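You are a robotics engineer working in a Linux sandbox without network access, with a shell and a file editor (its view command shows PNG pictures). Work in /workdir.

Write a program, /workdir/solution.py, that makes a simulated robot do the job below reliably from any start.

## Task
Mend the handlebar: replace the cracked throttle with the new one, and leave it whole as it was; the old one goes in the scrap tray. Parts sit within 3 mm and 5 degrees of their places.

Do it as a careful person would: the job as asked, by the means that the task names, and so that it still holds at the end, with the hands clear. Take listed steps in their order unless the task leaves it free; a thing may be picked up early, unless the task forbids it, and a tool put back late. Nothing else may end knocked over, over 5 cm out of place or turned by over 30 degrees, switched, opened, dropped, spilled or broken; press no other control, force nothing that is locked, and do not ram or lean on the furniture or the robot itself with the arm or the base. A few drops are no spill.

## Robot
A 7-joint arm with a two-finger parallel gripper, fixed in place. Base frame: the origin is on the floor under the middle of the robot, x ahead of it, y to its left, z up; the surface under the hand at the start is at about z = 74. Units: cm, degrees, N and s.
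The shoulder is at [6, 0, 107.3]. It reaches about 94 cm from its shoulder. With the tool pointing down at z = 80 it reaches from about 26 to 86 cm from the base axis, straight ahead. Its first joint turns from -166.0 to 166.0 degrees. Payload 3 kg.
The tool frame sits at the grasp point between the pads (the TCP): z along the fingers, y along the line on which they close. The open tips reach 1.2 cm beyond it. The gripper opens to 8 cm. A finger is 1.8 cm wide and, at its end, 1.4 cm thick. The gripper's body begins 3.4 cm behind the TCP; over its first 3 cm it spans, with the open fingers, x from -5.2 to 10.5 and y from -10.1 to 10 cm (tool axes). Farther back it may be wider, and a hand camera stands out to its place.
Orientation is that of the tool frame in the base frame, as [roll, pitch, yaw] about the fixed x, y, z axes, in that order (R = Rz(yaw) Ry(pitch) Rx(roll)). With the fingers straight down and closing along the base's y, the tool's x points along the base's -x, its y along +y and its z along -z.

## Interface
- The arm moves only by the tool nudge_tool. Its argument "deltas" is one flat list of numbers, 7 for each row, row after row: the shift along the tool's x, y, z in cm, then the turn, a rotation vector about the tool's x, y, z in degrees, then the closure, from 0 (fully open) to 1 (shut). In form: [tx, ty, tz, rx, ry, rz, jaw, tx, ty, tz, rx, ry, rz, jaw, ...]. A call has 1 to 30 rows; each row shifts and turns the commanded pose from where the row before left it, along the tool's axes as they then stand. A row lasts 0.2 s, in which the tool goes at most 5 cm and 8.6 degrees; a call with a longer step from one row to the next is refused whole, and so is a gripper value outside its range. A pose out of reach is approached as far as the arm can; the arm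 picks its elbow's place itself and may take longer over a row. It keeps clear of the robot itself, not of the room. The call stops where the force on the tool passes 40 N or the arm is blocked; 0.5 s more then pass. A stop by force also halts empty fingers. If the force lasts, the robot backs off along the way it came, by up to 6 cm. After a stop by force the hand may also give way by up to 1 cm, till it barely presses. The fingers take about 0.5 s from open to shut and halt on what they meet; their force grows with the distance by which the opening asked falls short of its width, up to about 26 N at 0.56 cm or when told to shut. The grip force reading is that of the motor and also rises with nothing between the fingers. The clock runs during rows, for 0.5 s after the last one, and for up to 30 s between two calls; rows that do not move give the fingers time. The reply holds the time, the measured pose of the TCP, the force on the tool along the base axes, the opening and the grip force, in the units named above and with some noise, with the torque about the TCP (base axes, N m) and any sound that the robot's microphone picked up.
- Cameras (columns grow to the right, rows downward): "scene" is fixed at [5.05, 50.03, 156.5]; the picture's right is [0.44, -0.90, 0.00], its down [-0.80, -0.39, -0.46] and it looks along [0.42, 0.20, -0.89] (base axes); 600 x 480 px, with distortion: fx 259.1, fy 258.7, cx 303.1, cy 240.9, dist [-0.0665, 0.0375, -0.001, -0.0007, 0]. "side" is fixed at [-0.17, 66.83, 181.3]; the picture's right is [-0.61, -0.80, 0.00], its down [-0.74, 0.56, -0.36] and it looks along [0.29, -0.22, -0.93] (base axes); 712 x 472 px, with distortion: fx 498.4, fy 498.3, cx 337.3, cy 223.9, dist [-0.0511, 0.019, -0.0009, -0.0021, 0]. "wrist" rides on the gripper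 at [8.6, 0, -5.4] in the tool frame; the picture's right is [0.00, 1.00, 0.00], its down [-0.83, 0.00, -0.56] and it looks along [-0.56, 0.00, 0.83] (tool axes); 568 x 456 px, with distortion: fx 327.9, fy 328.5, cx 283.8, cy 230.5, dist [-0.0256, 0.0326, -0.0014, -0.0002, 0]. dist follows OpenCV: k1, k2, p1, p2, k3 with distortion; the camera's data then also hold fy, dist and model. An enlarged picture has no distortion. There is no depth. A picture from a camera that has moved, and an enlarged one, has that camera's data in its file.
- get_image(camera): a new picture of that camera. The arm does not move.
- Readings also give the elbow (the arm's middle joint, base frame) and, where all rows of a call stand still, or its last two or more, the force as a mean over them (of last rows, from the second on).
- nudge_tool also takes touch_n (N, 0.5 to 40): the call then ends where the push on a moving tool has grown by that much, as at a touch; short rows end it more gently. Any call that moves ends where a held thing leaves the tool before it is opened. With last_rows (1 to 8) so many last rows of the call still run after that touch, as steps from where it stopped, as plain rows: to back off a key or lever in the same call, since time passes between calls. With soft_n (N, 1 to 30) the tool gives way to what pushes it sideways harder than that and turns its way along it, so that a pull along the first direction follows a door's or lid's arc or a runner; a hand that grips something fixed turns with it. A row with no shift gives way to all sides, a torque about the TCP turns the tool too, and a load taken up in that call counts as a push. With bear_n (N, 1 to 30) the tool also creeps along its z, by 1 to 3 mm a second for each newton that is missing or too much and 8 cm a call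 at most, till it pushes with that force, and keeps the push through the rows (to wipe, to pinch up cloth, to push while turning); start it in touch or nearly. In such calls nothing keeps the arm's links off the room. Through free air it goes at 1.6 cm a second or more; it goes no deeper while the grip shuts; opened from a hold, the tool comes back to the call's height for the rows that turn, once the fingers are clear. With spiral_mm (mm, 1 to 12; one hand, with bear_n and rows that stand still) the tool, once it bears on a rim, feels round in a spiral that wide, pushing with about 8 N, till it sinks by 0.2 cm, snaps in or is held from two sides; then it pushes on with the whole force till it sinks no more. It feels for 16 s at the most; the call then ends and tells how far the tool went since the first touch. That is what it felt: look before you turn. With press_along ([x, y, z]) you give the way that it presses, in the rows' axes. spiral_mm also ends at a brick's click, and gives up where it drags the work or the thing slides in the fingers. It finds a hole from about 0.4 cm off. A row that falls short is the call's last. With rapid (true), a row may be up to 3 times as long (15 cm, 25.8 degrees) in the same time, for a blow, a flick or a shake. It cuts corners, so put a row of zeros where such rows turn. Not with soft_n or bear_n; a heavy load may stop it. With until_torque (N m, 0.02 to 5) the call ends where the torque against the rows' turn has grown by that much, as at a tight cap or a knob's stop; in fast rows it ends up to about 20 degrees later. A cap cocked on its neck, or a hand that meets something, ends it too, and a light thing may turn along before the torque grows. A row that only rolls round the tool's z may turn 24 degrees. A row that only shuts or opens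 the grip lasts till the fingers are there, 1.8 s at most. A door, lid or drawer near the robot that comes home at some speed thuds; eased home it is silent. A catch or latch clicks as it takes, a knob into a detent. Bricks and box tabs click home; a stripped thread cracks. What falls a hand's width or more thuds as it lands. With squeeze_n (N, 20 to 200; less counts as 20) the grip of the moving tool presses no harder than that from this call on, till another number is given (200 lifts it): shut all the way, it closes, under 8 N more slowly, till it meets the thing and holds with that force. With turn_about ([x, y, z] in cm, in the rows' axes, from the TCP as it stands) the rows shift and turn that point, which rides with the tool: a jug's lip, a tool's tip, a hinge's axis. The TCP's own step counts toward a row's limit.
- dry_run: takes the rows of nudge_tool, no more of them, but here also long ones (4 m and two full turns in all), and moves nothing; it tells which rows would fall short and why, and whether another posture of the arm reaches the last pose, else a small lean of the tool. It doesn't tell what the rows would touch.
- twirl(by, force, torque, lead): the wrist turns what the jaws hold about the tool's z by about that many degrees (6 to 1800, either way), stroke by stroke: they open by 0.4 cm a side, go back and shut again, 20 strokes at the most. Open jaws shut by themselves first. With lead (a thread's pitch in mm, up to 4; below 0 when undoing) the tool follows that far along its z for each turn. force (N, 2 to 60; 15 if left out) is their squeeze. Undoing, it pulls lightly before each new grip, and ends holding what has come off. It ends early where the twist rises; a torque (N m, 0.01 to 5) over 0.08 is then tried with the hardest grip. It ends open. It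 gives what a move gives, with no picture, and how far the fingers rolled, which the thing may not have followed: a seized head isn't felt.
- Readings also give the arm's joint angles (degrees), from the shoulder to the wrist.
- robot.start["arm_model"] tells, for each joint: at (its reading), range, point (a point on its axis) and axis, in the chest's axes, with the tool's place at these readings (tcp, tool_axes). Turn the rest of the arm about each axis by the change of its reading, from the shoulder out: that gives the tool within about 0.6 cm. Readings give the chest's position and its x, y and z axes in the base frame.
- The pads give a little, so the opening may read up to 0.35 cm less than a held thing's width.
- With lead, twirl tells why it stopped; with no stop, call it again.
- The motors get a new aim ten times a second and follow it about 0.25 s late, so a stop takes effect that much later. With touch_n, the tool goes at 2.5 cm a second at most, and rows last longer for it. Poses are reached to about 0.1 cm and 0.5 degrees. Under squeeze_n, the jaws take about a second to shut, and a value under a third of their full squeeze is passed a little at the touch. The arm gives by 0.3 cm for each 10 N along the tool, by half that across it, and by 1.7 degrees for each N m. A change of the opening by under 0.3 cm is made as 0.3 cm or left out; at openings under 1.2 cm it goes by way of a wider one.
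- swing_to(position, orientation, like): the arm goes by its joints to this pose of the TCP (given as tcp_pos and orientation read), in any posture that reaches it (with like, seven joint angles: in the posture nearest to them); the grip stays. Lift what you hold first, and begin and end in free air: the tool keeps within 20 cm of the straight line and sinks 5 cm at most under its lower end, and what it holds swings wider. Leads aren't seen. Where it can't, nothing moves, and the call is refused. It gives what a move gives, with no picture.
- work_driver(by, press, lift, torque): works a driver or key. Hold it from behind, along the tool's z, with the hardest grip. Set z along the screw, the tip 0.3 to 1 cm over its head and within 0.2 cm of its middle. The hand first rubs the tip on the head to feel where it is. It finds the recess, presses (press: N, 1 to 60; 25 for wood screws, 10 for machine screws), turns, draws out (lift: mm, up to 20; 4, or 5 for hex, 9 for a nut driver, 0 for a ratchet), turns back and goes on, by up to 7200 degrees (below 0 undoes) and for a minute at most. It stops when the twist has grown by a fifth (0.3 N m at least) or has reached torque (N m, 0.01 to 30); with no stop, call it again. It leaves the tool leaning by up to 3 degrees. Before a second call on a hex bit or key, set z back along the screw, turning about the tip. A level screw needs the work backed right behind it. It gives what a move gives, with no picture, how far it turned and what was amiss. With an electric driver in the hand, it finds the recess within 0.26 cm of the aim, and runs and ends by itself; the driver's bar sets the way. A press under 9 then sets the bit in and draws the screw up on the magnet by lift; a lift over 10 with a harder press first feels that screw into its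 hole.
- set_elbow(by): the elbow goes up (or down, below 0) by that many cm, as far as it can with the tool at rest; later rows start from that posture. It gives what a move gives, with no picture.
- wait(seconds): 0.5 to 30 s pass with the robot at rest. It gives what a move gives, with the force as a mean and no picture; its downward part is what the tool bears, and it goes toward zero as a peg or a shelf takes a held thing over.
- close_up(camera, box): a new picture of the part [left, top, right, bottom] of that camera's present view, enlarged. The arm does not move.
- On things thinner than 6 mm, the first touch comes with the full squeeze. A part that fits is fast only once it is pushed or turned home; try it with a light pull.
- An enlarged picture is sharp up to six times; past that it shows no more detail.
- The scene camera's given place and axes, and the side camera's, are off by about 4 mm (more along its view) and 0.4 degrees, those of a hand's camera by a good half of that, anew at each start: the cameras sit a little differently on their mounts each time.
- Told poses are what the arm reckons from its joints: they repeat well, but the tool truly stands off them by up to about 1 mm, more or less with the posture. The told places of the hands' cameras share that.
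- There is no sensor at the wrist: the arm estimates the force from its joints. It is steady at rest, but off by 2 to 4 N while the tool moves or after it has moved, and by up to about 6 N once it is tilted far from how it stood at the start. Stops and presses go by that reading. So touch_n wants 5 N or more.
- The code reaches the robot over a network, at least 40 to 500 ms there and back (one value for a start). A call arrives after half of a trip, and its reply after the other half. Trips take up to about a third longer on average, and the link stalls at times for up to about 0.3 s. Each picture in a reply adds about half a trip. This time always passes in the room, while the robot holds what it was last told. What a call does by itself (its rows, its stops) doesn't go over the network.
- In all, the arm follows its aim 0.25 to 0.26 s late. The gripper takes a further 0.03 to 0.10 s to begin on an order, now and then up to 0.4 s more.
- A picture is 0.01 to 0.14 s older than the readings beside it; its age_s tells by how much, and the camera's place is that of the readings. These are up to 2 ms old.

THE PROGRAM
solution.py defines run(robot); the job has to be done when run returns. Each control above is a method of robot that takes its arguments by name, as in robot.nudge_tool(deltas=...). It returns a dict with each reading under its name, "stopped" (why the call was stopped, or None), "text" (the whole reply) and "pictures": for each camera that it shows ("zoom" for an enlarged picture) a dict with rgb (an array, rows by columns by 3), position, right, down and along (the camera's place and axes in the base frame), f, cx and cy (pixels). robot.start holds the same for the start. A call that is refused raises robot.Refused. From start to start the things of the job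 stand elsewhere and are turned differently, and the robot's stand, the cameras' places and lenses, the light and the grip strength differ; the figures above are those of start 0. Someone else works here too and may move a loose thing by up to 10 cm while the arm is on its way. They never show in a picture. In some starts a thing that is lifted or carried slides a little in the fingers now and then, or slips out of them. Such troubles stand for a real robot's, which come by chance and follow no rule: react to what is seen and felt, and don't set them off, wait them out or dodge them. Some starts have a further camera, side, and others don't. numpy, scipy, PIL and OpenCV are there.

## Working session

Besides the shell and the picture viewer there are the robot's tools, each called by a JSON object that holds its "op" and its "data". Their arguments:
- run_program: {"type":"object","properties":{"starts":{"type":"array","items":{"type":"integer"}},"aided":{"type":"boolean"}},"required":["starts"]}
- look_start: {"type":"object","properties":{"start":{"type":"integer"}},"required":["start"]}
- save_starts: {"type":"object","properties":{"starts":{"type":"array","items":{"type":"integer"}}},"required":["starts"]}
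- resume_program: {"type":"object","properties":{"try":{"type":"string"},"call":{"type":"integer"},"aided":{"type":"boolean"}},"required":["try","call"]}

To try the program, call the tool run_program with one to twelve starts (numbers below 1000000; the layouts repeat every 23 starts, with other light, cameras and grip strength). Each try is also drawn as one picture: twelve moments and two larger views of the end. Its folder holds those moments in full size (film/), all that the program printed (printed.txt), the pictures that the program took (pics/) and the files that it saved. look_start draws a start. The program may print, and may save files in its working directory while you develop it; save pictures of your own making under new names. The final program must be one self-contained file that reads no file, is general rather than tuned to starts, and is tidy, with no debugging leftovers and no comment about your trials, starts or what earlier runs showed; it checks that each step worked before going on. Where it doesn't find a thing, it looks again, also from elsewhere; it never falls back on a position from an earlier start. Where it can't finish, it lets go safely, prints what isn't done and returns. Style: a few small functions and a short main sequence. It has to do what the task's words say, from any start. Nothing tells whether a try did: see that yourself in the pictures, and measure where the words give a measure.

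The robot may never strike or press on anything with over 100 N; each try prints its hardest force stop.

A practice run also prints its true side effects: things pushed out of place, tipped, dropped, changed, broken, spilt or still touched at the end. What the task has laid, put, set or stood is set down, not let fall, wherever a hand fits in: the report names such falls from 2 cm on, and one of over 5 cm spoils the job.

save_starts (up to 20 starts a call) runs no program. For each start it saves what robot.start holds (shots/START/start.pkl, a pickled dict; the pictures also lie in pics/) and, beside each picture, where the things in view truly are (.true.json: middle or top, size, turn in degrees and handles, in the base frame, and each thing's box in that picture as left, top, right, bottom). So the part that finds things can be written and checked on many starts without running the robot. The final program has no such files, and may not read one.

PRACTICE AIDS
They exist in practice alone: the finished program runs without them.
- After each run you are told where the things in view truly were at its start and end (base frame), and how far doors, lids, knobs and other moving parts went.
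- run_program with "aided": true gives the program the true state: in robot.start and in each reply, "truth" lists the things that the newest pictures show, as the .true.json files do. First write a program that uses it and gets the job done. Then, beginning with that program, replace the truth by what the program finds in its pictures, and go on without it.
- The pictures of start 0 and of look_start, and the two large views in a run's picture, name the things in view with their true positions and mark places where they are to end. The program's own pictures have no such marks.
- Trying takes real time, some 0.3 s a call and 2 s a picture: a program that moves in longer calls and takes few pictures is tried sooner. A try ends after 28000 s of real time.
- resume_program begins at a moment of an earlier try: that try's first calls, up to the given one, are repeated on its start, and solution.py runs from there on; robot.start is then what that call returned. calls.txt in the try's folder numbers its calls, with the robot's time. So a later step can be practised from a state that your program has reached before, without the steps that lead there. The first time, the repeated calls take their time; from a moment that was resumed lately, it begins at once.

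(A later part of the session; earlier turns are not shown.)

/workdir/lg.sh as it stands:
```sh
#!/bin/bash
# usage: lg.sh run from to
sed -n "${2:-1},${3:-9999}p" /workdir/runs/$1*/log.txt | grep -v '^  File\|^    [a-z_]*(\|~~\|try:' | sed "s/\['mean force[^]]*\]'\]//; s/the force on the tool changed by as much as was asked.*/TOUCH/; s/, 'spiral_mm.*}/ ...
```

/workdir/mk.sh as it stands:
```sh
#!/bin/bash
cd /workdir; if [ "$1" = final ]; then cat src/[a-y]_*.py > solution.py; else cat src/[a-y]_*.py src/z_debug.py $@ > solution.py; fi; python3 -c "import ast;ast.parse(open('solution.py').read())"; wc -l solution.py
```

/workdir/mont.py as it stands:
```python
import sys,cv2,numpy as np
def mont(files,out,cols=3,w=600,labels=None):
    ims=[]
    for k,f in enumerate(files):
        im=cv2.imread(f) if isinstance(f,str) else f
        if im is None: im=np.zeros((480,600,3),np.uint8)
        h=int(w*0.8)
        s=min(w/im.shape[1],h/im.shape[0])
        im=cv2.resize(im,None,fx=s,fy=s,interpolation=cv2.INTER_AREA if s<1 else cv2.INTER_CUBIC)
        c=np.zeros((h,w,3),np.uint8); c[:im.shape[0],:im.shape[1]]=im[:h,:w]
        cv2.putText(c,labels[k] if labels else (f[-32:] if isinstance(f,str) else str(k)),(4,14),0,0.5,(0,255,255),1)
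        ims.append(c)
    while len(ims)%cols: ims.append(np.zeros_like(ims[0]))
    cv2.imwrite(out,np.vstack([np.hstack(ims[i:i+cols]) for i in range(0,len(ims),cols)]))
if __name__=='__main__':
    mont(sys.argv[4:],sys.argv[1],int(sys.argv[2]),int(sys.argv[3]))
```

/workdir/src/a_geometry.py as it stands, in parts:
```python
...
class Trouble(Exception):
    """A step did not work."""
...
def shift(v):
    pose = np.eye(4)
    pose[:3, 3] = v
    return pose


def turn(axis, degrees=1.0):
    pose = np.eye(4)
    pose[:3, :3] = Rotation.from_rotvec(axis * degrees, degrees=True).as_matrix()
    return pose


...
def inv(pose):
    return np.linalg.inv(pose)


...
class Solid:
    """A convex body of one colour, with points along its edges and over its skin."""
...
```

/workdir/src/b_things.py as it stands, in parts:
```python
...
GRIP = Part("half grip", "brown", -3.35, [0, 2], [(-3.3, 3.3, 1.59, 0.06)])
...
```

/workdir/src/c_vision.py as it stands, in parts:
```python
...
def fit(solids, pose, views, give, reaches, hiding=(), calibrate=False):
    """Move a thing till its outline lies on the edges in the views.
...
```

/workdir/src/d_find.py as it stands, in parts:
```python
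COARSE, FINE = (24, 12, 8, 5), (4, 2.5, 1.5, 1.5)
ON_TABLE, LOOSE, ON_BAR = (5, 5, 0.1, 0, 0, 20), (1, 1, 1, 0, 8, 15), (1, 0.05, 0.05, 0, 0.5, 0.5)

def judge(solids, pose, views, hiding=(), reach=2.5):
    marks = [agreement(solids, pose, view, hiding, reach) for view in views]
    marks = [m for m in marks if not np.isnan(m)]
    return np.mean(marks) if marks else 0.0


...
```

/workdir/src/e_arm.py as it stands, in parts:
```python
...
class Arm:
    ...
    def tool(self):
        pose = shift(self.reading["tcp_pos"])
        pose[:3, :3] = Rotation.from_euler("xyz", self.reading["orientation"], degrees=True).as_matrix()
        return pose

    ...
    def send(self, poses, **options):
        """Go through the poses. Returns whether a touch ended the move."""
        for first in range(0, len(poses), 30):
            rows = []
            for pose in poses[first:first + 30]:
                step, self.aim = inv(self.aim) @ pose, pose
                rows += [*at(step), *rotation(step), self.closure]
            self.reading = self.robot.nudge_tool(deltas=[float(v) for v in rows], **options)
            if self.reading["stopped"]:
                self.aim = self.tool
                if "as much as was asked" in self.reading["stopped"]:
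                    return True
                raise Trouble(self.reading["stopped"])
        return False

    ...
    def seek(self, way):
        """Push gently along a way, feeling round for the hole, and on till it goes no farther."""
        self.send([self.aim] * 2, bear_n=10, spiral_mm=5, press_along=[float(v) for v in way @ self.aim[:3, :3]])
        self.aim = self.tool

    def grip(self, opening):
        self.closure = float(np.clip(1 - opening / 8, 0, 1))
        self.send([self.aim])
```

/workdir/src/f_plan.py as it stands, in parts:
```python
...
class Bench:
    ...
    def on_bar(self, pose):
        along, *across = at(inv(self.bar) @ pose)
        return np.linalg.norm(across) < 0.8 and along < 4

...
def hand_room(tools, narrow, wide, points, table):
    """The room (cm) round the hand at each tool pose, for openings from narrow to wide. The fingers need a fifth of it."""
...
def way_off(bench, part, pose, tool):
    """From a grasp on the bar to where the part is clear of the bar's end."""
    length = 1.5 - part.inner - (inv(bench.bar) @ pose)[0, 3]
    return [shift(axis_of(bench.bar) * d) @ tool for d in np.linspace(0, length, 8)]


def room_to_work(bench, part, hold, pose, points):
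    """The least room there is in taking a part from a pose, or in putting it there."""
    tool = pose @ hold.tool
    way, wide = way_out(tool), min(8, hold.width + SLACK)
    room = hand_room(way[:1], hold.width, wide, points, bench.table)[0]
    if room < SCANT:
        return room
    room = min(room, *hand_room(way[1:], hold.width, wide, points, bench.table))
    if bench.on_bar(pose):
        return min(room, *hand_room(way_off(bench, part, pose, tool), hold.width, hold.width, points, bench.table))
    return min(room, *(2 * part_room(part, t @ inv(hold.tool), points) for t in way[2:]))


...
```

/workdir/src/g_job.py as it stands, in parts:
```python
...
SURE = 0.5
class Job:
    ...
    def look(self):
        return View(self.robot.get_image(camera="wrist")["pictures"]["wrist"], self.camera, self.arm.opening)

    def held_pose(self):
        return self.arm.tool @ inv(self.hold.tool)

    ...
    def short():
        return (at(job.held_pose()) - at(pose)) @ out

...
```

```bash
cd /workdir && cat src/g_job.py src/z_debug.py; cat x2h.py x2.py; cat dev.py
```

```text
# ----------------------------------------------------------------- the job

TABLE = 74.0
SURE = 0.5


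class Job:
    """The robot and what it knows. part is what it holds, hold is how."""

    def __init__(self, robot):
        self.robot, self.arm = robot, Arm(robot)
        self.camera = Camera(robot.start["pictures"]["wrist"], self.arm.tool)
        self.bench = self.part = self.hold = None

    def look(self):
        return View(self.robot.get_image(camera="wrist")["pictures"]["wrist"], self.camera, self.arm.opening)

    def held_pose(self):
        return self.arm.tool @ inv(self.hold.tool)

    def hiding(self, but=None):
        held = [(self.part.solids, self.held_pose())] if self.part not in (None, but) else []
        return self.bench.hiding(but) + held

    def room(self, tools):
        """The least room that the hand and what it holds have at these poses."""
        points, opening = self.bench.obstacles(), self.arm.opening
        room = hand_room(tools, opening, opening, points, self.bench.table).min()
        if self.part:
            room = min(room, *(2 * part_room(self.part, tool @ inv(self.hold.tool), points) for tool in tools))
        return room


def travel(job, goal):
    """Go to a pose by the lowest way that is clear."""
    start = job.arm.aim
    need = min(job.room([start]), job.room([goal])) - 0.2
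    for height in (0, 14, 18, 23, 30):
        way = [shift(UP * max(0, job.bench.table + height - pose[2, 3])) @ pose for pose in (start, goal)] + [goal]
        if job.room([start] + steps_along([start, *way], 1.5)) > max(need, SCANT / 2):
            return job.arm.move(*way, pace=2.5 if job.part else 4.0)
    raise Trouble("there is no clear way for the hand")


def viewpoint(job, target, back, distance, tilt):
    """The tool pose whose camera looks at a target from the side back, tilted from straight down."""
    along = -UP * np.cos(np.radians(tilt)) - unit(back) * np.sin(np.radians(tilt))
    return frame(target - distance * along, np.cross(back, UP), along) @ inv(job.camera.mount)


def looks(job, poses):
    """Pictures from those of the poses that the hand can reach."""
    views = []
    for pose in poses:
        if np.isfinite(strain(pose)) and job.room([pose]) > 1.5:
            travel(job, pose)
            views.append(job.look())
    return views


def find_bar(job):
    """Sweep the camera over the table till the bar is in sight."""
    here = np.degrees(np.arctan2(job.arm.tool[1, 3], job.arm.tool[0, 3] - SHOULDER[0]))
    job.arm.move(shift(UP * (TABLE + 38 - job.arm.aim[2, 3])) @ job.arm.aim)
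    for reach in (38, 50):
        for azimuth in sorted(range(-75, 76, 25), key=lambda a: (a % 50, abs(a - here))):
            job.arm.move(shift([SHOULDER[0], 0, TABLE + 38]) @ turn(UP, azimuth) @ shift(X * reach) @ turn(Y, 180))
            score, bar = spot_bar(job.look(), TABLE)
            if score > SURE:
                return bar
    raise Trouble("the handlebar is not to be seen")


def overview(job):
    """Pictures of the table round the bar, from above."""
    bar = job.bench.bar
    out, away = bar[:3, 0], bar[:3, 1]
    return looks(job, [bar @ shift([-14, -12, 24]) @ turn(UP, -90) @ DOWN,
                       viewpoint(job, carry(bar, [2, -12, -10]), -away, 42, 15),
                       viewpoint(job, carry(bar, [-8, -8, -10]), out, 42, 34)])


def measure_bar(job):
    """Find the bar exactly, and with it the camera's mounting error, from close views all round."""
    bench = job.bench
    out, away = bench.bar[:3, 0], bench.bar[:3, 1]
    sides = ((out, 34), (out + away, 30), (out - away, 55), (-away, 55), (-away - out, 20))
    views = looks(job, [viewpoint(job, carry(bench.bar, -6 * X), back, 20, tilt) for back, tilt in sides])
    bench.set_bar(fit(ASSEMBLY, bench.bar, views, (2, 2, 2, 0, 5, 5), (12, 8, 5) + FINE, calibrate=True))
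    if judge(ASSEMBLY, bench.bar, views) < SURE:
        raise Trouble("the handlebar does not look as it should")


def find_furniture(job, views):
    """Find the leaflet, the rest and the tray."""
    bench = job.bench
    score, pose = spot_leaflet(views, bench.bar, job.hiding())
    if score > SURE:
        bench.places[LEAFLET] = pose
    for thing in (REST, TRAY):
        score, pose = spot_flat(thing.solids, views, bench.table, axis_of(bench.places.get(thing, bench.bar)), job.hiding())
        if score < SURE:
            raise Trouble(f"the {thing.name} is not to be seen")
        bench.places[thing] = pose


def first_survey(job):
    job.bench = bench = Bench(find_bar(job))
    views = overview(job)
    table = carry(bench.bar, corners_of(range(-10, 25, 2), range(-20, 6, 2), [-BAR_HEIGHT]))
    job.camera.white = np.median(views[1].colours(table[None])[0], axis=0) * views[1].white()
    bench.set_bar(fit(ASSEMBLY, bench.bar, views, (2, 2, 2, 0, 0, 5), COARSE[1:] + FINE))
    find_furniture(job, views)
    measure_bar(job)
    find_furniture(job, views)
    bench.places[NEW] = bench.places[REST] @ shift([-11.3, 0, 3.3])


def check_part(job, part, within):
    """Look whether a part is where it is thought to be, and note its place more exactly."""
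    bench, view = job.bench, job.look()
    before = bench.places[part]
    pose = fit(part.solids, before, [view], ON_BAR if bench.on_bar(before) else LOOSE, COARSE[1:] + FINE, job.hiding(part))
    if judge(part.solids, pose, [view], job.hiding(part)) < SURE:
        raise Trouble(f"the {part.name} is not where it was")
    bench.places[part] = pose
    if np.linalg.norm(at(pose) - at(before)) > within or angle(axis_of(pose), axis_of(before)) > 12 * within:
        raise Trouble(f"the {part.name} has moved")


def check_hold(job):
    """Look how the part sits in the fingers. Returns the picture."""
    part, view = job.part, job.look()
    pose = fit(part.solids, job.held_pose(), [view], (0.5, 0.5, 0.5, 0, 6, 6), COARSE + FINE, job.hiding(part))
    if judge(part.solids, pose, [view], job.hiding(part)) < SURE:
        raise Trouble(f"the {part.name} is not seen in the fingers")
    job.hold = job.hold._replace(tool=inv(pose) @ job.arm.tool)
    return view


def pick_up(job, part, goal):
    """Take a part, with a hold that suits the goal if there is one."""
    arm, bench = job.arm, job.bench
    hold = plan_grasp(bench, part, goal(bench, part)) or plan_grasp(bench, part, the_table(bench, part))
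    if hold is None:
        raise Trouble(f"the hand cannot get at the {part.name}")
    arm.grip(hold.width + SLACK)
    travel(job, way_out(bench.places[part] @ hold.tool)[-1])
    check_part(job, part, within=1.0)
    pose = bench.places[part]
    way = way_out(pose @ hold.tool)
    arm.move(way[-1], way[-2], pace=2)
    if arm.feel(way[1], way[0], force=8):
        raise Trouble(f"the hand met something on its way to the {part.name}")
    arm.grip(0)
    if abs(arm.opening - hold.width) > 0.45:
        raise Trouble(f"the fingers have not closed on the {part.name}")
    job.part, job.hold = part, hold
    del bench.places[part]
    if bench.on_bar(pose):
        check_hold(job)
        arm.move(way_off(bench, part, pose, arm.aim)[-1], pace=0.6)
    else:
        arm.move(*way_out(arm.aim), pace=1)


def let_go(job):
    """Open the fingers, draw back and see that the part has stayed."""
    part, job.bench.places[job.part] = job.part, job.held_pose()
    job.arm.grip(job.hold.width + SLACK)
    job.part = None
    job.arm.move(*way_out(job.arm.aim), pace=1.5)
    check_part(job, part, within=1.5)


def set_down(job, pose):
    travel(job, way_out(pose @ job.hold.tool)[-1])
    check_hold(job)
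    way = way_out(pose @ job.hold.tool)
    job.arm.move(way[-1], way[2], pace=1.5)
    touched = job.arm.feel(way[1], force=8) or job.arm.feel(shift(-UP * 0.8) @ way[0], force=5, pace=0.2)
    if not touched or np.linalg.norm(at(job.held_pose()) - at(pose)) > 0.6:
        raise Trouble(f"the {job.part.name} has not come to rest where it should")
    let_go(job)


def slide_on(job, pose):
    arm, bench, part = job.arm, job.bench, job.part
    out = axis_of(bench.bar)

    def short():
        return (at(job.held_pose()) - at(pose)) @ out

    travel(job, way_off(bench, part, pose, pose @ job.hold.tool)[-1])
    check_hold(job)
    before = way_off(bench, part, pose, pose @ job.hold.tool)[-1]
    arm.move(before, pace=1)
    arm.move(shift(-out) @ before, pace=0.5)
    entry = short() - 0.5
    arm.seek(-out)
    if short() > entry - 0.5:
        raise Trouble(f"the {part.name} has missed the bar")
    if short() > 0.6 and part is not CAP:
        arm.feel(shift((0.4 - short()) * out) @ arm.aim, force=15, pace=0.5)
    arm.feel(shift((-0.8 - short()) * out) @ arm.aim, force=30 if part is CAP else 10, pace=0.15)
    let_go(job)


def put(job, goal):
    """Bring what is held to the goal, or else to the table. Returns whether it is at the goal."""
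    bench, part = job.bench, job.part
    for spots in (goal, the_table):
        _, pose = easiest(bench, part, job.hold, spots(bench, part), bench.obstacles())
        if pose is not None:
            (slide_on if bench.on_bar(pose) else set_down)(job, pose)
            return spots is goal
    raise Trouble(f"there is no place for the {part.name}")


def bring(job, part, goal):
    for _ in range(3):
        pick_up(job, part, goal)
        if put(job, goal):
            return


def run(robot):
    job = Job(robot)
    first_survey(job)
    for part in (CAP, GRIP, COLLAR):
        bring(job, part, the_rest)
    bring(job, OLD, the_tray)
    for part in (NEW, COLLAR, GRIP, CAP):
        bring(job, part, its_seat)
    job.arm.move(shift(UP * 10) @ job.arm.aim)


# ---- development hooks
import pickle, traceback, time
np.set_printoptions(precision=2, suppress=True, linewidth=220)
_KEYS = ('time_s','tcp_pos','orientation','force','moment','opening','grasp_force','joint angles','elbow','chest position','chest axes',"joints allow a turn about the tool's z of")
_S = {'job': None, 'n': 0, 'truth': {}, 'pics': [], 't': 0}
def log(*a): print(*a, file=open('log.txt', 'a'))
def _bf(pose):
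    j = _S['job']
    d = inv(j.bench.bar) @ pose if j and j.bench else pose
    return '%s ax%s' % (at(d), axis_of(d))
class _Robot:
    def __init__(s, r): s.r, s.start = r, r.start
    def __getattr__(s, name):
        def call(**k):
            r = getattr(s.r, name)(**k); _S['n'] += 1
            for t in r.get('truth', []):
                if 'centre' in t: _S['truth'][t['name']] = (_S['n'], t)
            if name == 'get_image':
                j = _S['job']; _S['pics'].append((_S['n'], r['pictures'][k['camera']], j.arm.opening))
            elif 'tcp_pos' in r:
                _S['t'] = r['time_s']
                ex = [l[:110] for l in r['text'].split('\n') if l.split(':')[0] not in _KEYS and not l.startswith('stops so far')]
                j = _S['job']; P = shift(r['tcp_pos']); R = j.bench.bar[:3, :3] if j and j.bench else np.eye(3)
                log('  #%d %.0fs' % (_S['n'], r['time_s']), 'tcp', _bf(P).split(' ax')[0], 'err', (at(P) - at(j.arm.aim)) @ R, 'F', (np.array(r['force']) @ R).round(0), 'op', r['opening'], 'q', np.round(r['joint angles'][4:]), {a: b for a, b in k.items() if a != 'deltas'} or '', ex or '')
            return r
        return call
def _wrap(name, after=None):
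    f = globals()[name]
    def g(*a, **k):
        log(name, *[getattr(x, 'name', getattr(x, '__name__', '')) for x in a[1:]])
        try: out = f(*a, **k)
        finally:
            if after: after(*a, **k)
        return out
    globals()[name] = g
def _cmp(part, pose):
    n, t = _S['truth'].get(part.name, (0, None))
    return 'truth err %s' % ((at(pose) - np.array(t['centre'])) @ _S['job'].bench.bar[:3, :3]) if n == _S['n'] else ''
_judge = judge
def judge(*a, **k):
    _S['score'] = _judge(*a, **k); return _S['score']
def _after_part(job, part, *a, **k):
    if part in job.bench.places: log('    seen', part.name, _bf(job.bench.places[part]), 'score %.2f' % _S['score'], _cmp(part, job.bench.places[part]))
def _after_hold(job):
    if job.part: h = inv(job.hold.tool); log('    held', job.part.name, 'in tool', at(h), 'ax', axis_of(h).round(3), 'at', _bf(job.held_pose()), 'score %.2f' % _S['score'], _cmp(job.part, job.held_pose()))
def _after_survey(job, *a):
    if job.bench: log('    bar', at(job.bench.bar), job.bench.bar[:3, 0].round(3), 'cam', at(job.camera.error), rotation(job.camera.error), [(t.name, _bf(p)) for t, p in job.bench.places.items() if t not in FITTED and t is not BAR])
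for _n, _a in dict(check_part=_after_part, check_hold=_after_hold, first_survey=_after_survey, pick_up=None, set_down=None, slide_on=None, let_go=None, find_bar=None, overview=None, measure_bar=None, recover=None, survey=_after_survey, search=None).items():
    if _n in globals(): _wrap(_n, _a)
_init = Job.__init__
def _job_init(self, robot): _S['job'] = self; _init(self, robot)
Job.__init__ = _job_init
_tinit = Trouble.__init__
def _trouble(self, text): _tinit(self, text); log('TROUBLE', text); print('T%.0f:' % _S['t'], text[:90])
Trouble.__init__ = _trouble
_run = run
def run(robot):
    try: _run(_Robot(robot))
    except Exception: log(traceback.format_exc()); print(traceback.format_exc()[-300:])
    finally:
        j = _S['job']
        pickle.dump(dict(pics=[(n, {**p, 'rgb': None}, o) for n, p, o in _S['pics']], mount=j.camera.mount, error=j.camera.error, white=j.camera.white, places={t.name: p for t, p in j.bench.places.items()} if j.bench else {}), open('state.pkl', 'wb'))

def run(robot):
    bar=np.array([[0.70802, 0.70619, -0.00145, 51.76422], [-0.70619, 0.70802, 0.00145, 35.41084], [0.00205, -0.0, 1.0, 84.51856], [0.0, 0.0, 0.0, 1.0]])
    arm=Arm(robot); R=bar[:3,:3]; home=arm.tool; ax=axis_of(home)*[1,1,0]; home=frame(at(home),ax,-UP)
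    def tr(): return carry(inv(bar),np.array([t['centre'] for t in arm.reading['truth'] if t['name']=='half grip'][0]))
    def rel(): return tr()-carry(inv(bar),at(arm.tool))
    def safe(f,*a,**k):
        try: f(*a,**k)
        except Trouble: pass
    def rep(): print('in%.1f s%.1f z%.1f op%.2f F%d'%(3.3-tr()[0],rel()[0]+spot,rel()[2],arm.opening,(np.array(arm.reading['force'])@R)[0]),end=' | ')
    for name,spot,w,n,z,tech in TRIALS:
        def P(d,roll=0,pitch=0): return bar@shift([-d,n-.08,z-0.03])@turn(X,roll)@turn(Y,pitch)@shift([3.3+spot,0,.26])@DOWN
        h=home@shift(X*spot); arm.move(h,pace=1); arm.move(h)
        print('\n',name,spot,w,n,z,end=': '); safe(arm.grip,w); arm.move(shift(UP*7.3)@h,pace=1); arm.move(P(-1.7),pace=2); arm.move(P(-.6),pace=.5); arm.move(P(-.5)); robot.get_image(camera='wrist')
        def go(ps): arm.send(ps); rep()
        try: tech(arm,P,go)
        except Trouble: pass
        s=rel()[0]; arm.aim=arm.tool
        arm.move(P(-2.5),pace=.5); d=shift(-axis_of(home)*s)
        arm.move(d@shift(UP*7.3)@home); arm.move(d@shift(UP*(.15-rel()[2]-.26))@home,pace=1); arm.grip(4.6); arm.send([arm.aim]*3)
        c=carry(bar,tr()); home=shift(ax*((c-at(home))@ax))@home
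def line(P,a,b,step): return [P(d) for d in np.linspace(a,b,int(abs(b-a)/step)+1)[1:]]
def wig(arm,P,go): go([P(d,8*np.sin(k*np.pi/3)) for k,d in enumerate(np.linspace(-.5,2.5,25))])
def wig2(arm,P,go): go([P(d,[0,7,14,7,0,-7,-14,-7][k%8]) for k,d in enumerate(np.linspace(-.3,2.2,25))])
OFF=[(.1,0),(-.1,0),(0,.17),(0,-.17),(.1,-.12)]
TRIALS=[(t.__name__,0,w,n,z,t) for t,w in ((wig,2.7),(wig2,2.7),(wig2,2.4)) for n,z in OFF]
import pickle,glob,time,numpy as np,cv2,os
from mont import mont
np.set_printoptions(precision=2,suppress=True,linewidth=200)
exec(''.join(open(f).read() for f in sorted(glob.glob('/workdir/src/[a-y]_*.py'))))
def yawv(y): return np.array([np.cos(np.radians(y)),np.sin(np.radians(y)),0])
def load(i):
    D=pickle.load(open(f'/workdir/data/s{i}.pkl','rb')); T={}
    for d in D:
        for t in d[3]:
            if 'centre' in t: T[t['name']]=t
    tool=np.eye(4); tool[:3,3],tool[:3,:3]=D[0][2]
    cam=Camera(D[0][1],tool)
    V={d[0]:View(d[1],cam,8.) for d in D}
    u=yawv(T['cracked throttle']['yaw'])
    E=np.mean([np.array(T[p.name]['centre'])-p.seat*u for p in (CAP,GRIP,COLLAR,OLD)],0)
    bar=frame(E,u)
    cam.white=np.median(V['over2'].colours(carry(bar,corners_of(np.arange(-10,25,2),np.arange(-20,6,2),[-10.5]))[None])[0]*V['over2'].white(),0)
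    return V,T,bar,cam
SURV=sorted(int(f.split('/s')[-1][:-4]) for f in glob.glob('/workdir/data/s*.pkl'))
def draw(view,solids,pose,hiding=(),k=2,crop=True,reach=2.5,im=None):
    if im is None: im=cv2.resize(np.clip(view.raw[:,:,::-1]/view.white()[::-1]*140,0,255).astype(np.uint8),None,fx=k,fy=k,interpolation=cv2.INTER_CUBIC)
    Q=[]
    for P,out,col in outline(solids,pose,view,hiding):
        off,size,sure=edges_near(view,P,out,col,reach)
        for q,o,s in zip(view.project(P),off/size,sure):
            cv2.circle(im,tuple(((q+.5)*k-.5).round().astype(int).tolist()),1,(0,255,0) if s>.5 and abs(o)<1 else (0,0,255) if s>.5 else (255,0,255),-1); Q.append(q*k)
    if crop and Q:
        Q=np.array(Q); a=(Q.min(0)-40).clip(0).astype(int); b=(Q.max(0)+40).astype(int); im=im[a[1]:b[1],a[0]:b[0]]
    return im
import json
def pic(f):
    d=json.load(open(f[:-4]+'.json')); p={k:(np.array(v) if isinstance(v,list) else v) for k,v in d.items()}
    p['rgb']=cv2.imread(f)[:,:,::-1]; return p
def state(run):
    S=pickle.load(open(glob.glob(f'/workdir/runs/{run}*/state.pkl')[0],'rb'))
    cam=Camera.__new__(Camera); cam.mount,cam.error,cam.white=S['mount'],S['error'],S['white']
    return S,cam
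```

View /workdir/start0/pics/000_side.png

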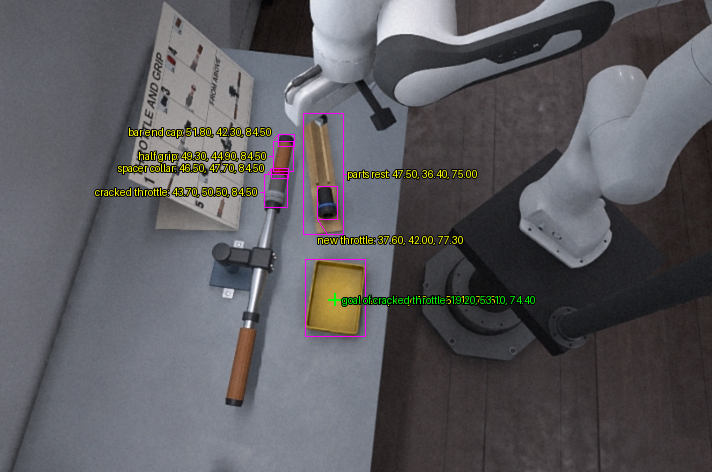

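```bash
cd /workdir && ls runs; ls runs/015*; ./lg.sh 015 1 400 190 | tail -75; cat shots/0/pics/000_scene.true.json | head -c 2500
```

```text
003_start0
004_start0
005_start0
006_start0
006_start1
006_start2
006_start3
007_start0
007_start1
007_start2
007_start3
007_start4
007_start5
008_start14
008_start16
008_start17
008_start21
008_start22
008_start6
008_start7
008_start8
008_start9
009_start0
010_start0
011_start18
012_start18
013_start18
014_start18
015_start18
016_start18
017_start18
018_start18
019_start18
020_start18
021_start18
022_start18
calls.txt
film
film.png
log.txt
pics
printed.txt
solution.py
state.pkl
  #73 115s tcp [-10.69  -0.04   0.29] err [ 0.01 -0.07 -0.01] F [ 1. -0. -1.] op 3.4 q [ -9.  34. -80.]  
check_hold
    held cracked throttle in tool [-0.6  -0.1   0.27] ax [1.   0.   0.01] at [-11.29   0.06   0.02] ax[ 1.    0.   -0.01] score 0.79 truth err [-0.01  0.02  0.02]
  #75 121s tcp [5.22 0.08 0.26] err [-0.08  0.05 -0.04] F [ 1. -0. -1.] op 3.4 q [ -8.  36. -97.]  
set_down 
  #76 127s tcp [-29.88 -15.82  -0.42] err [ 0.05 -0.08 -0.1 ] F [ 1. -1. -2.] op 3.4 q [-15.  26. -52.]  
check_hold
    held cracked throttle in tool [-0.53 -0.11  0.27] ax [1.   0.   0.01] at [-30.41 -15.72  -0.69] ax[1.   0.02 0.  ] score 0.87 truth err [0.06 0.13 0.07]
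  #78 128s tcp [-29.99 -15.7   -4.83] err [-0.05  0.06  0.01] F [ 1. -1. -2.] op 3.4 q [-22.  20. -46.]  
  #79 130s tcp [-29.91 -15.75  -6.81] err [ 0.03 -0.    0.03] F [ 1. -0. -1.] op 3.4 q [-25.  18. -44.] {'touch_n': 8} 
  #80 132s tcp [-29.89 -15.68  -7.53] err [0.06 0.07 0.91] F [ 1. -1. -1.] op 3.4 q [-26.  17. -43.] {'touch_n': 5} ['stopped in row 6: TOUCH
let_go
  #81 133s tcp [-29.86 -15.73  -7.53] err [ 0.03 -0.04 -0.  ] F [ 1. -1. -2.] op 5.1 q [-26.  17. -43.]  
  #82 135s tcp [-29.85 -15.8   -0.31] err [ 0.07 -0.11 -0.08] F [ 3. -1. -1.] op 5.1 q [-15.  26. -51.]  
check_part cracked throttle
    seen cracked throttle [-29.98 -15.75  -7.93] ax[ 1.    0.02 -0.09] score 0.82 truth err [0.08 0.11 0.03]
pick_up new throttle its_seat
  #84 137s tcp [-29.87 -15.78  -0.31] err [-0.02  0.02  0.  ] F [ 2. -1. -1.] op 5.1 q [-15.  26. -51.]  
  #85 139s tcp [ -4.14 -12.     0.57] err [0.03 0.11 0.17] F [-0. -1. -1.] op 5.1 q [ -7.  24. -78.]  
check_part new throttle
    seen new throttle [ -6.18 -11.66  -7.14] ax[ 0.98 -0.21  0.01] score 1.00 truth err [-0.03  0.12  0.07]
  #87 140s tcp [ -4.35 -12.06  -2.03] err [-0.09  0.01 -0.01] F [ 1. -1. -0.] op 5.1 q [-12.  22. -72.]  
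  #88 143s tcp [ -4.15 -12.09  -6.79] err [ 0.08 -0.01  0.03] F [-1.  1. -1.] op 5.1 q [-18.  15. -69.] {'touch_n': 8} 
  #89 144s tcp [ -4.15 -12.09  -6.8 ] err [ 0.08 -0.01  0.02] F [-1.  1. -1.] op 3.4 q [-18.  15. -69.]  
  #90 147s tcp [ -4.21 -12.08   0.45] err [ 0.06 -0.02 -0.03] F [ 1. -0. -3.] op 3.4 q [ -8.  25. -76.]  
slide_on 
  #91 150s tcp [ 6.77 -0.01  0.27] err [ 0.07 -0.01 -0.03] F [ 1.  1. -2.] op 3.4 q [-10.  36. -97.]  
check_hold
    held new throttle in tool [-2.   -0.05  0.23] ax [ 1. -0. -0.] at [4.77 0.04 0.03] ax[ 1.   -0.    0.01] score 1.00 truth err [0.07 0.03 0.06]
  #93 151s tcp [ 6.62 -0.05  0.26] err [-0.09 -0.    0.04] F [ 2.  1. -2.] op 3.4 q [ -9.  36. -98.]  
  #94 152s tcp [ 5.71 -0.08  0.19] err [ 0.01 -0.03 -0.03] F [ 2.  0. -3.] op 3.4 q [-10.  35. -96.]  
  #95 165s tcp [-2.32 -0.07  0.28] err [-8.03  0.01  0.09] F [ 1. -0.  2.] op 3.4 q [-11.  34. -88.] {'bear_n': 10} 
  #96 168s tcp [-8.87 -0.08  0.31] err [ 0.03 -0.01  0.03] F [ 2.  1. -0.] op 3.4 q [-12.  34. -80.] {'touch_n': 15} 
  #97 171s tcp [-9.29 -0.06  0.28] err [0.83 0.01 0.  ] F [3. 1. 0.] op 3.4 q [-12.  34. -80.] {'touch_n': 10} ['stopped in row 8: TOUCH
let_go
  #98 172s tcp [-9.29 -0.05  0.2 ] err [-0.    0.01 -0.08] F [3. 1. 0.] op 5.1 q [-12.  34. -80.]  
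  #99 174s tcp [-9.31 -0.11  7.5 ] err [-0.04 -0.04 -0.08] F [ 3. -1. -0.] op 5.1 q [ -8.  42. -82.]  
check_part new throttle
    seen new throttle [-11.31   0.04   0.05] ax[ 1. -0.  0.] score 0.78 truth err [0.04 0.08 0.04]
pick_up spacer collar its_seat
  #101 175s tcp [-9.32 -0.1   7.51] err [-0.01  0.01  0.01] F [ 3. -1. -0.] op 5.1 q [ -8.  43. -82.]  
  #102 177s tcp [  9.55 -14.95   0.6 ] err [ 0.08  0.08 -0.  ] F [ 1.  0. -1.] op 5.1 q [ -3.  25. -99.]  
check_part spacer collar
    seen spacer collar [  9.11 -14.91  -6.99] ax[ 0.98 -0.21 -0.01] score 1.00 truth err [0.06 0.08 0.04]
  #104 179s tcp [  9.46 -14.99  -1.93] err [-0.03  0.02 -0.03] F [ 1. -0. -1.] op 5.1 q [ -5.  21. -96.]  
  #105 182s tcp [  9.44 -14.92  -6.73] err [-0.01  0.06 -0.03] F [ 2.  0. -0.] op 5.1 q [ -9.  14. -93.] {'touch_n': 8} 
  #106 183s tcp [  9.45 -14.94  -6.73] err [ 0.    0.04 -0.03] F [ 2. -0. -0.] op 3.48 q [ -9.  14. -93.]  
  #107 185s tcp [  9.43 -15.01   0.59] err [-0.07  0.01 -0.01] F [ 2. -1. -2.] op 3.48 q [ -4.  25. -97.]  
slide_on 
  #108 187s tcp [2.57 0.02 0.29] err [ 0.02  0.02 -0.01] F [ 1.  1. -2.] op 3.48 q [-10.  34. -93.]  
check_hold
    held spacer collar in tool [-0.29 -0.07  0.18] ax [ 1.   -0.01  0.01] at [2.28 0.1  0.11] ax[ 1.    0.01 -0.  ] score 0.87 truth err [0.12 0.08 0.13]
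  #110 189s tcp [ 2.54 -0.08  0.22] err [ 0.04 -0.01  0.04] F [ 2. -0. -2.] op 3.48 q [-11.  35. -92.]  
  #111 190s tcp [ 1.45 -0.07  0.21] err [-0.04  0.01  0.03] F [ 2.  1. -1.] op 3.48 q [-11.  35. -91.]  
  #112 203s tcp [-6.53 -0.1   0.25] err [-7.98 -0.03  0.05] F [ 2.  1. -1.] op 3.48 q [-12.  34. -82.] {'bear_n': 10} 
  #113 205s tcp [-7.04 -0.07  0.24] err [ 0.87  0.03 -0.02] F [ 2. -0. -1.] op 3.48 q [-12.  34. -81.] {'touch_n': 10} ['stopped in row 9: TOUCH
let_go
  #114 206s tcp [-7.04 -0.07  0.24] err [0. 0. 0.] F [ 1. -0. -1.] op 5.18 q [-12.  34. -81.]  
  #115 208s tcp [-7.14 -0.07  7.53] err [-0.05 -0.   -0.01] F [ 1. -1. -1.] op 5.18 q [ -8.  43. -84.]  
check_part spacer collar
    seen spacer collar [-7.34  0.02  0.05] ax[ 1. -0.  0.] score 0.93 truth err [0.05 0.07 0.05]
pick_up half grip its_seat
  #117 210s tcp [-7.12 -0.07  7.51] err [ 0.01 -0.   -0.02] F [ 1. -1. -0.] op 4.78 q [ -8.  43. -84.]  
  #118 212s tcp [ 13.97 -15.98   0.34] err [ 0.09 -0.04 -0.02] F [ 0. -0. -1.] op 4.78 q [  -7.   26. -100.]  
check_part half grip
    seen half grip [ 14.06 -15.83  -7.27] ax[ 0.98 -0.21  0.03] score 0.99 truth err [-0.01  0.08  0.08]
  #120 214s tcp [ 13.92 -15.7   -2.21] err [-0.01  0.09 -0.03] F [ 1. -0.  0.] op 4.78 q [ -9.  21. -98.]  
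  #121 217s tcp [ 14.02 -15.83  -7.03] err [-0.03 -0.01 -0.06] F [ 1. -0.  0.] op 4.78 q [-13.  15. -94.] {'touch_n': 8} 
  #122 218s tcp [ 14.03 -15.84  -7.03] err [-0.02 -0.01 -0.06] F [ 1. -0.  0.] op 2.3 q [-13.  15. -94.]  
TROUBLE the fingers have not closed on the half grip
Traceback (most recent call last):
<run_path>.Trouble: the fingers have not closed on the half grip

{"time_s": 0.0, "things": [{"name": "new throttle", "centre": [37.6, 42.0, 77.3], "size": [4.4, 4.4, 6.4], "yaw": -29.0, "tilt": 90, "foot_top_z": [75.1, 79.6], "box": [358, 275, 381, 295]}, {"name": "spacer collar", "centre": [46.5, 47.7, 84.5], "size": [3.6, 3.6, 1.4], "yaw": 45.0, "tilt": 90, "foot_top_z": [82.7, 86.3], "box": [364, 239, 373, 252]}, {"name": "half grip", "centre": [49.3, 44.9, 84.5], "size": [3.2, 3.2, 6.6], "yaw": 135.0, "tilt": 90, "foot_top_z": [82.9, 86.1], "box": [369, 234, 391, 249]}, {"name": "bar end cap", "centre": [51.8, 42.3, 84.5], "size": [3.4, 3.4, 2.8], "yaw": 135.0, "tilt": 90, "foot_top_z": [82.8, 86.2], "box": [386, 232, 395, 243]}, {"name": "cracked throttle", "centre": [43.7, 50.5, 84.5], "size": [4.4, 4.4, 6.4], "yaw": -45.0, "tilt": 90, "foot_top_z": [82.3, 86.7], "box": [345, 241, 368, 258]}, {"name": "scrap tray", "top": [19.2, 53.1, 74.4], "size": [13.8, 9.8], "yaw": -45.0}, {"name": "parts rest", "centre": [47.5, 36.4, 75.0], "size": [35.0, 6.0, 2.0], "yaw": -29.0, "tilt": 0, "foot_top_z": [74.0, 76.0], "box": [348, 237, 433, 305]}, {"name": "scrap tray", "centre": [19.2, 53.1, 75.5], "size": [15.0, 11.0, 3.0], "yaw": -45.0, "tilt": 0, "foot_top_z": [74.0, 77.0], "box": [287, 298, 344, 349]}]}
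```

```bash
cd /workdir && cp -r src src_v1 && python3 - <<'E'
import re
def sub(f,a,b):
    s=open(f).read(); assert s.count(a)==1,(f,a,s.count(a)); open(f,'w').write(s.replace(a,b))
sub('src/e_arm.py','''                if "as much as was asked" in self.reading["stopped"]:
                    return True
''','''                if options and "left the tool" not in self.reading["stopped"]:
                    return True
''')
sub('src/f_plan.py','''def room_to_work(''','''def way_wriggling(bench, tool):
    """From just before the bar's end, 2.5 cm on, twisting to and fro as one does with rubber."""
    rolls = itertools.cycle((0, 7, 14, 7, 0, -7, -14, -7))
    return [bench.bar @ shift(-X * d) @ turn(X, roll) @ inv(bench.bar) @ tool for d, roll in zip(np.linspace(0, 2.5, 25), rolls)]


def room_to_work(''')
sub('src/f_plan.py','''        return min(room, *hand_room(way_off(bench, part, pose, tool), hold.width, hold.width, points, bench.table))
''','''        way = way_off(bench, part, pose, tool)
        way += way_wriggling(bench, way[-2])[2::4] if part is GRIP else []
        return min(room, *hand_room(way, hold.width, hold.width, points, bench.table))
''')
sub('src/g_job.py','''    part, view = job.part, job.look()
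    pose = fit(part.solids, job.held_pose(), [view], (0.5, 0.5, 0.5, 0, 6, 6), COARSE + FINE, job.hiding(part))
    if judge(part.solids, pose, [view], job.hiding(part)) < SURE:
''','''    part, view = job.part, job.look()
    solids = squeezed(part, job.hold, job.arm.opening) if job.squeezing() else part.solids
    pose = fit(solids, job.held_pose(), [view], IN_HAND, COARSE + FINE, job.hiding(part))
    if judge(solids, pose, [view], job.hiding(part)) < SURE:
''')
sub('src/g_job.py','''def check_hold(job):''','''def squeezed(part, hold, opening):
    """The shape of a soft part in the fingers: narrower between them and wider across."""
    closing = hold.tool[:3, 1]
    across = np.cross(X, closing)
    stretch = np.eye(3) + (opening / hold.width - 1) * (np.outer(closing, closing) - np.outer(across, across) / 2)
    return [Solid(solid.corners @ stretch, solid.colour, 0.3) for solid in part.solids]


def check_hold(job):''')
sub('src/g_job.py','''    def hiding(self, but=None):''','''    def squeezing(self):
        return self.part is GRIP and self.arm.opening < self.hold.width - 0.15

    def hiding(self, but=None):''')
sub('src/d_find.py','''ON_TABLE, LOOSE, ON_BAR = (5, 5, 0.1, 0, 0, 20), (1, 1, 1, 0, 8, 15), (1, 0.05, 0.05, 0, 0.5, 0.5)''',
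'''ON_TABLE, ON_BAR = (5, 5, 0.1, 0, 0, 20), (1, 0.05, 0.05, 0, 0.5, 0.5)
LOOSE, IN_HAND = (1, 1, 1, 0, 3, 15), (0.5, 0.5, 0.5, 0, 3, 3)''')
sub('src/g_job.py','''    arm.grip(0)
    if abs(arm.opening - hold.width) > 0.45:''','''    arm.grip(hold.width - GENTLY if part is GRIP and not bench.on_bar(pose) else 0)
    if abs(arm.opening - hold.width) > 0.5:''')
sub('src/g_job.py','''SURE = 0.5
''','''SURE = 0.5
GENTLY = 0.6
''')
sub('src/g_job.py','''    entry = short() - 0.5
    arm.seek(-out)
    if short() > entry - 0.5:
''','''    entry = short() - 0.5
    if part is GRIP:
        arm.send(way_wriggling(bench, shift(-0.2 * out) @ arm.aim))
        if job.squeezing():
            raise Trouble(f"the {part.name} has missed the bar")
        arm.grip(0)
    else:
        arm.seek(-out)
    if short() > entry - 0.5:
''')
E
./mk.sh
```

```text
991 solution.py
```

{"op": "run_program", "data": {"starts": [18], "aided": true}}

```text
start 18: the program ran to its end; ended at 274 s after 152 calls; force stops 0; side effects: none; picture: runs/023_start18/film.png
truly, at the start (base frame, cm): new throttle middle [39.1, 31.4, 77.3], turned -57.0 degrees; spacer collar middle [46.5, 40.6, 84.5], turned 45.0 degrees; half grip middle [49.3, 37.8, 84.5], turned 135.0 degrees; bar end cap middle [51.8, 35.3, 84.5], turned 135.0 degrees; cracked throttle middle [43.7, 43.4, 84.5], turned -45.0 degrees; scrap tray top [19.2, 46.0, 74.4], turned -45.0 degrees; parts rest middle [45.3, 22.0, 75.0], turned -57.0 degrees
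truly, at the end (base frame, cm): new throttle middle [43.7, 43.4, 84.5], turned 45.0 degrees; spacer collar middle [46.5, 40.7, 84.5], turned 45.0 degrees; half grip middle [49.3, 37.8, 84.5], turned 45.0 degrees; bar end cap middle [51.8, 35.3, 84.5], turned 45.0 degrees; cracked throttle middle [18.9, 45.1, 76.5], turned 64.0 degrees; scrap tray top [19.2, 46.0, 74.4], turned -45.0 degrees; parts rest middle [45.5, 22.1, 75.0], turned -57.0 degrees; leaflet middle [70.9, 54.0, 87.3], turned -53.0 degrees; scrap tray middle [19.2, 46.0, 75.5], turned -45.0 degrees
```

```bash
cd /workdir && ./lg.sh 023 1 400 190 | tail -52
```

```text
let_go
  #115 212s tcp [-7.11 -0.1   0.19] err [-0.01 -0.01  0.  ] F [ 2. -1. -1.] op 5.18 q [-12.  34. -81.]  
  #116 214s tcp [-7.09 -0.13  7.47] err [ 0.08 -0.04 -0.02] F [ 1. -0. -1.] op 5.18 q [ -8.  43. -84.]  
check_part spacer collar
    seen spacer collar [-7.36  0.03  0.02] ax[ 1. -0.  0.] score 0.97 truth err [0.02 0.07 0.03]
pick_up half grip its_seat
  #118 215s tcp [-7.1  -0.11  7.46] err [-0.01  0.02 -0.01] F [ 1.  0. -0.] op 4.78 q [ -8.  43. -84.]  
  #119 217s tcp [ 13.93 -15.88   0.3 ] err [-0.02  0.06 -0.03] F [ 0.  1. -0.] op 4.78 q [  -5.   25. -101.]  
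check_part half grip
    seen half grip [ 14.09 -15.79  -7.25] ax[ 0.98 -0.21  0.03] score 0.99 truth err [0.08 0.05 0.11]
  #121 219s tcp [ 13.96 -15.78  -2.09] err [-0.01 -0.02  0.06] F [ 1. -0. -2.] op 4.78 q [ -9.  22. -98.]  
  #122 222s tcp [ 14.06 -15.76  -6.98] err [-0.02  0.03 -0.03] F [1. 1. 1.] op 4.78 q [-12.  15. -95.] {'touch_n': 8} 
  #123 223s tcp [ 14.07 -15.79  -7.01] err [-0.01 -0.   -0.06] F [1. 1. 1.] op 2.83 q [-12.  15. -95.]  
  #124 225s tcp [ 13.85 -15.76   0.29] err [-0.06 -0.01 -0.05] F [ 0.  1. -1.] op 2.83 q [ -8.  24. -99.]  
slide_on 
  #125 228s tcp [4.9  0.02 0.25] err [ 0.1   0.02 -0.05] F [ 1. -1. -3.] op 2.83 q [-10.  36. -95.]  
check_hold
    held half grip in tool [ 0.03 -0.09  0.25] ax [1.   0.   0.02] at [4.93 0.11 0.  ] ax[ 1.   -0.01 -0.01] score 0.78 truth err [0.08 0.1  0.14]
  #127 229s tcp [ 4.79 -0.08  0.24] err [ 0.02  0.01 -0.01] F [ 1. -1. -1.] op 2.83 q [-11.  35. -95.]  
  #128 230s tcp [ 3.72 -0.11  0.29] err [-0.04 -0.02  0.04] F [ 2. -1. -1.] op 2.83 q [-11.  35. -94.]  
  #129 236s tcp [ 1.1  -0.02  0.31] err [0.08 0.09 0.02] F [ 0. -0. -0.] op 3.13 q [-11.  34. -91.]  
  #130 237s tcp [ 1.13 -0.02  0.3 ] err [0.11 0.09 0.01] F [1. 0. 0.] op 3.1 q [-11.  35. -91.]  
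  #131 240s tcp [-2.87 -0.05  0.35] err [0.21 0.06 0.05] F [ 5. -4.  2.] op 3.1 q [-12.  34. -86.] {'touch_n': 15} 
  #132 242s tcp [-3.52 -0.05  0.37] err [0.88 0.06 0.07] F [ 2. -2. -1.] op 3.1 q [-12.  34. -85.] {'touch_n': 10} ['stopped in row 9: TOUCH
let_go
  #133 243s tcp [-3.5  -0.05  0.27] err [ 0.01 -0.   -0.1 ] F [ 1. -1. -1.] op 4.81 q [-12.  34. -85.]  
  #134 246s tcp [-3.64 -0.    7.63] err [ 0.02  0.05 -0.04] F [ 2. -0. -0.] op 4.81 q [ -8.  43. -88.]  
check_part half grip
    seen half grip [-3.31  0.02  0.1 ] ax[ 1.   -0.    0.01] score 0.75 truth err [0.12 0.07 0.12]
pick_up bar end cap its_seat
  #136 247s tcp [-3.63 -0.    7.63] err [ 0.01 -0.   -0.  ] F [ 1. -1. -0.] op 4.81 q [ -8.  43. -88.]  
  #137 249s tcp [ 20.26 -17.37   0.37] err [ 0.01 -0.09 -0.1 ] F [ 1.  0. -0.] op 4.81 q [  -2.   27. -111.]  
check_part bar end cap
    seen bar end cap [ 19.39 -16.82  -7.09] ax[ 0.98 -0.21 -0.01] score 0.82 truth err [0.01 0.02 0.17]
  #139 251s tcp [ 20.24 -16.92  -2.01] err [-0.04  0.07 -0.  ] F [1. 1. 0.] op 4.81 q [  -3.   25. -110.]  
  #140 254s tcp [ 20.19 -17.05  -6.78] err [-0.04 -0.06  0.03] F [0. 0. 1.] op 4.81 q [  -3.   18. -110.] {'touch_n': 8} 
  #141 255s tcp [ 20.18 -17.06  -6.77] err [-0.05 -0.07  0.04] F [ 0. -0.  1.] op 3.27 q [  -3.   18. -110.]  
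  #142 257s tcp [ 20.26 -16.98   0.47] err [-0.05  0.01 -0.02] F [-0. -1. -1.] op 3.27 q [  -2.   28. -111.]  
slide_on 
  #143 260s tcp [3.8  0.06 0.43] err [0.05 0.06 0.13] F [ 2. -2. -0.] op 3.27 q [ -8.  35. -96.]  
check_hold
    held bar end cap in tool [-0.75 -0.05  0.37] ax [1. 0. 0.] at [3.05 0.11 0.06] ax[ 1.   -0.   -0.01] score 0.65 truth err [0.11 0.03 0.1 ]
  #145 261s tcp [ 3.62 -0.07  0.37] err [-0.03 -0.03 -0.  ] F [ 1. -1. -1.] op 3.27 q [ -8.  35. -95.]  
  #146 262s tcp [ 2.64 -0.02  0.37] err [-0.01  0.02 -0.01] F [ 2. -0. -1.] op 3.27 q [ -8.  35. -94.]  
  #147 266s tcp [ 0.97 -0.09  0.43] err [-1.66 -0.06  0.06] F [ 3. -0. -1.] op 3.27 q [ -9.  34. -92.] {'bear_n': 10} ['mean force: [4.8, -5.8, -0.18]', 'the tool went since the first touch:
  #148 268s tcp [ 0.97 -0.09  0.43] err [ 0.82 -0.01  0.  ] F [19.  2. -2.] op 3.27 q [ -9.  34. -92.] {'touch_n': 30} 
let_go
  #149 270s tcp [ 0.98 -0.09  0.43] err [ 0.84 -0.01 -0.  ] F [ 2. -1. -1.] op 4.97 q [ -9.  34. -92.]  
  #150 272s tcp [ 0.07 -0.1   7.72] err [-0.02 -0.   -0.01] F [ 1. -0. -2.] op 4.97 q [ -6.  43. -93.]  
check_part bar end cap
    seen bar end cap [0.23 0.   0.05] ax[ 1.   -0.01  0.01] score 0.90 truth err [0.12 0.06 0.08]
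  #152 274s tcp [ 0.1  -0.15 17.72] err [ 0.01 -0.05 -0.  ] F [-0. -0. -1.] op 4.97 q [ -3.  56. -95.]  
```

View /workdir/runs/023_start18/film.png

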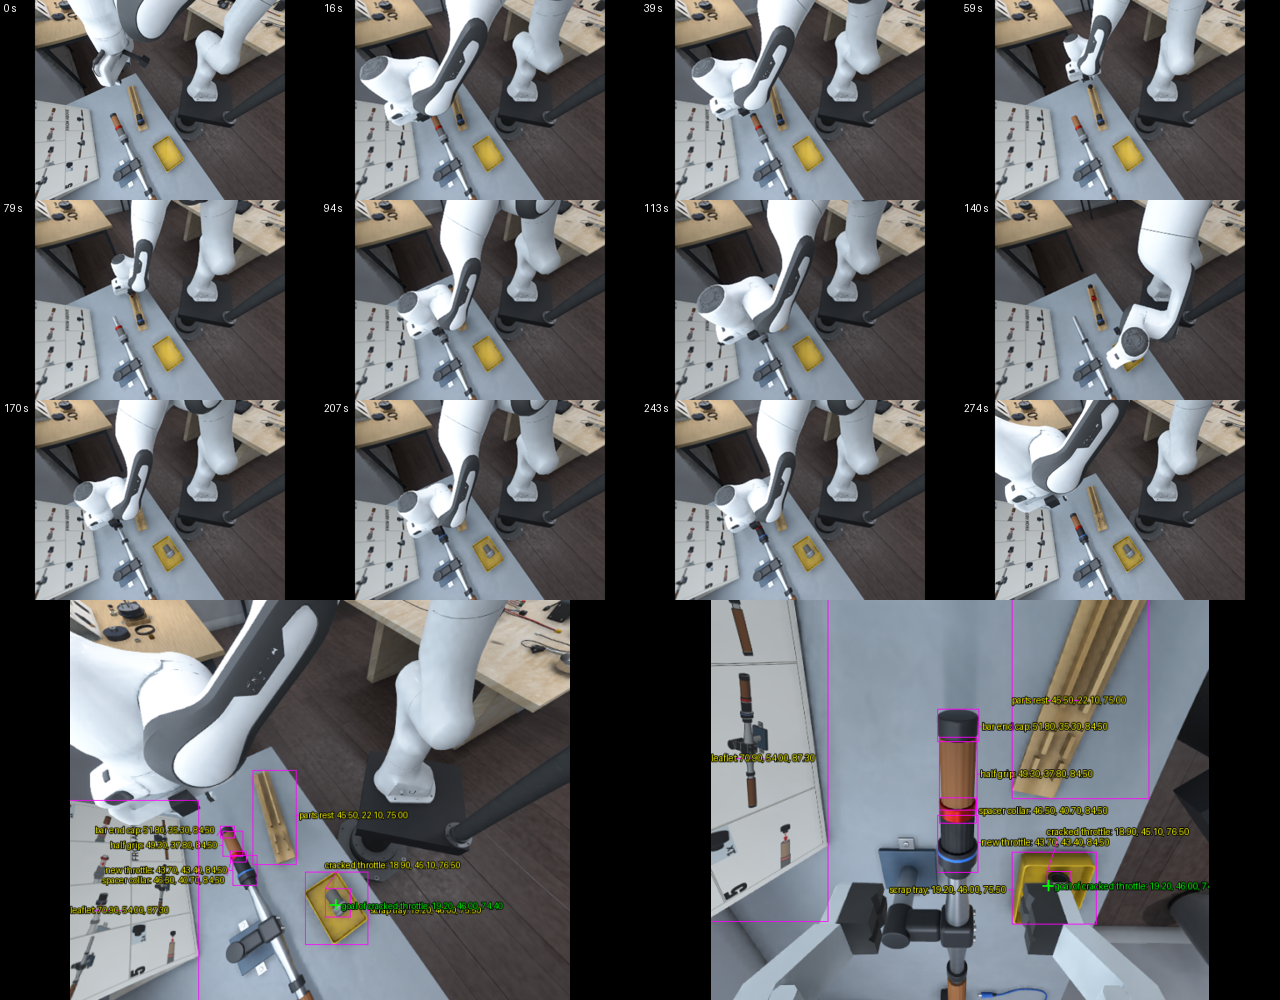

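```bash
cd /workdir && grep -n '#147\|sound\|click\|heard' runs/023*/log.txt | cut -c1-600; tail -12 runs/023*/calls.txt | cut -c1-300
```

```text
26:  #27 48s tcp [3.76 0.02 0.26] err [ 0.01  0.02 -0.04] F [ 1. -1. -2.] op 3.24 q [  -2.   35. -100.]  ['heard: pop']
193:  #147 266s tcp [ 0.97 -0.09  0.43] err [-1.66 -0.06  0.06] F [ 3. -0. -1.] op 3.27 q [ -9.  34. -92.] {'bear_n': 10, 'spiral_mm': 5, 'press_along': [-0.9999580096220744, -0.007664820706026247, -0.005022899183096961]} ['mean force: [4.8, -5.8, -0.18]', 'the tool went since the first touch: [-0.08, 0.06, 0.02]', 'heard: snap', 'stopped in row 2: it sank and bears again, or is held from two sides; the commanded pose is now the measured o']
141 254.9 s nudge_tool
142 257.2 s nudge_tool
143 260.0 s nudge_tool
144 260.2 s get_image
145 261.2 s nudge_tool
146 262.3 s nudge_tool
147 266.5 s nudge_tool
148 268.4 s nudge_tool
149 270.1 s nudge_tool
150 272.1 s nudge_tool
151 272.3 s get_image
152 273.7 s nudge_tool
```

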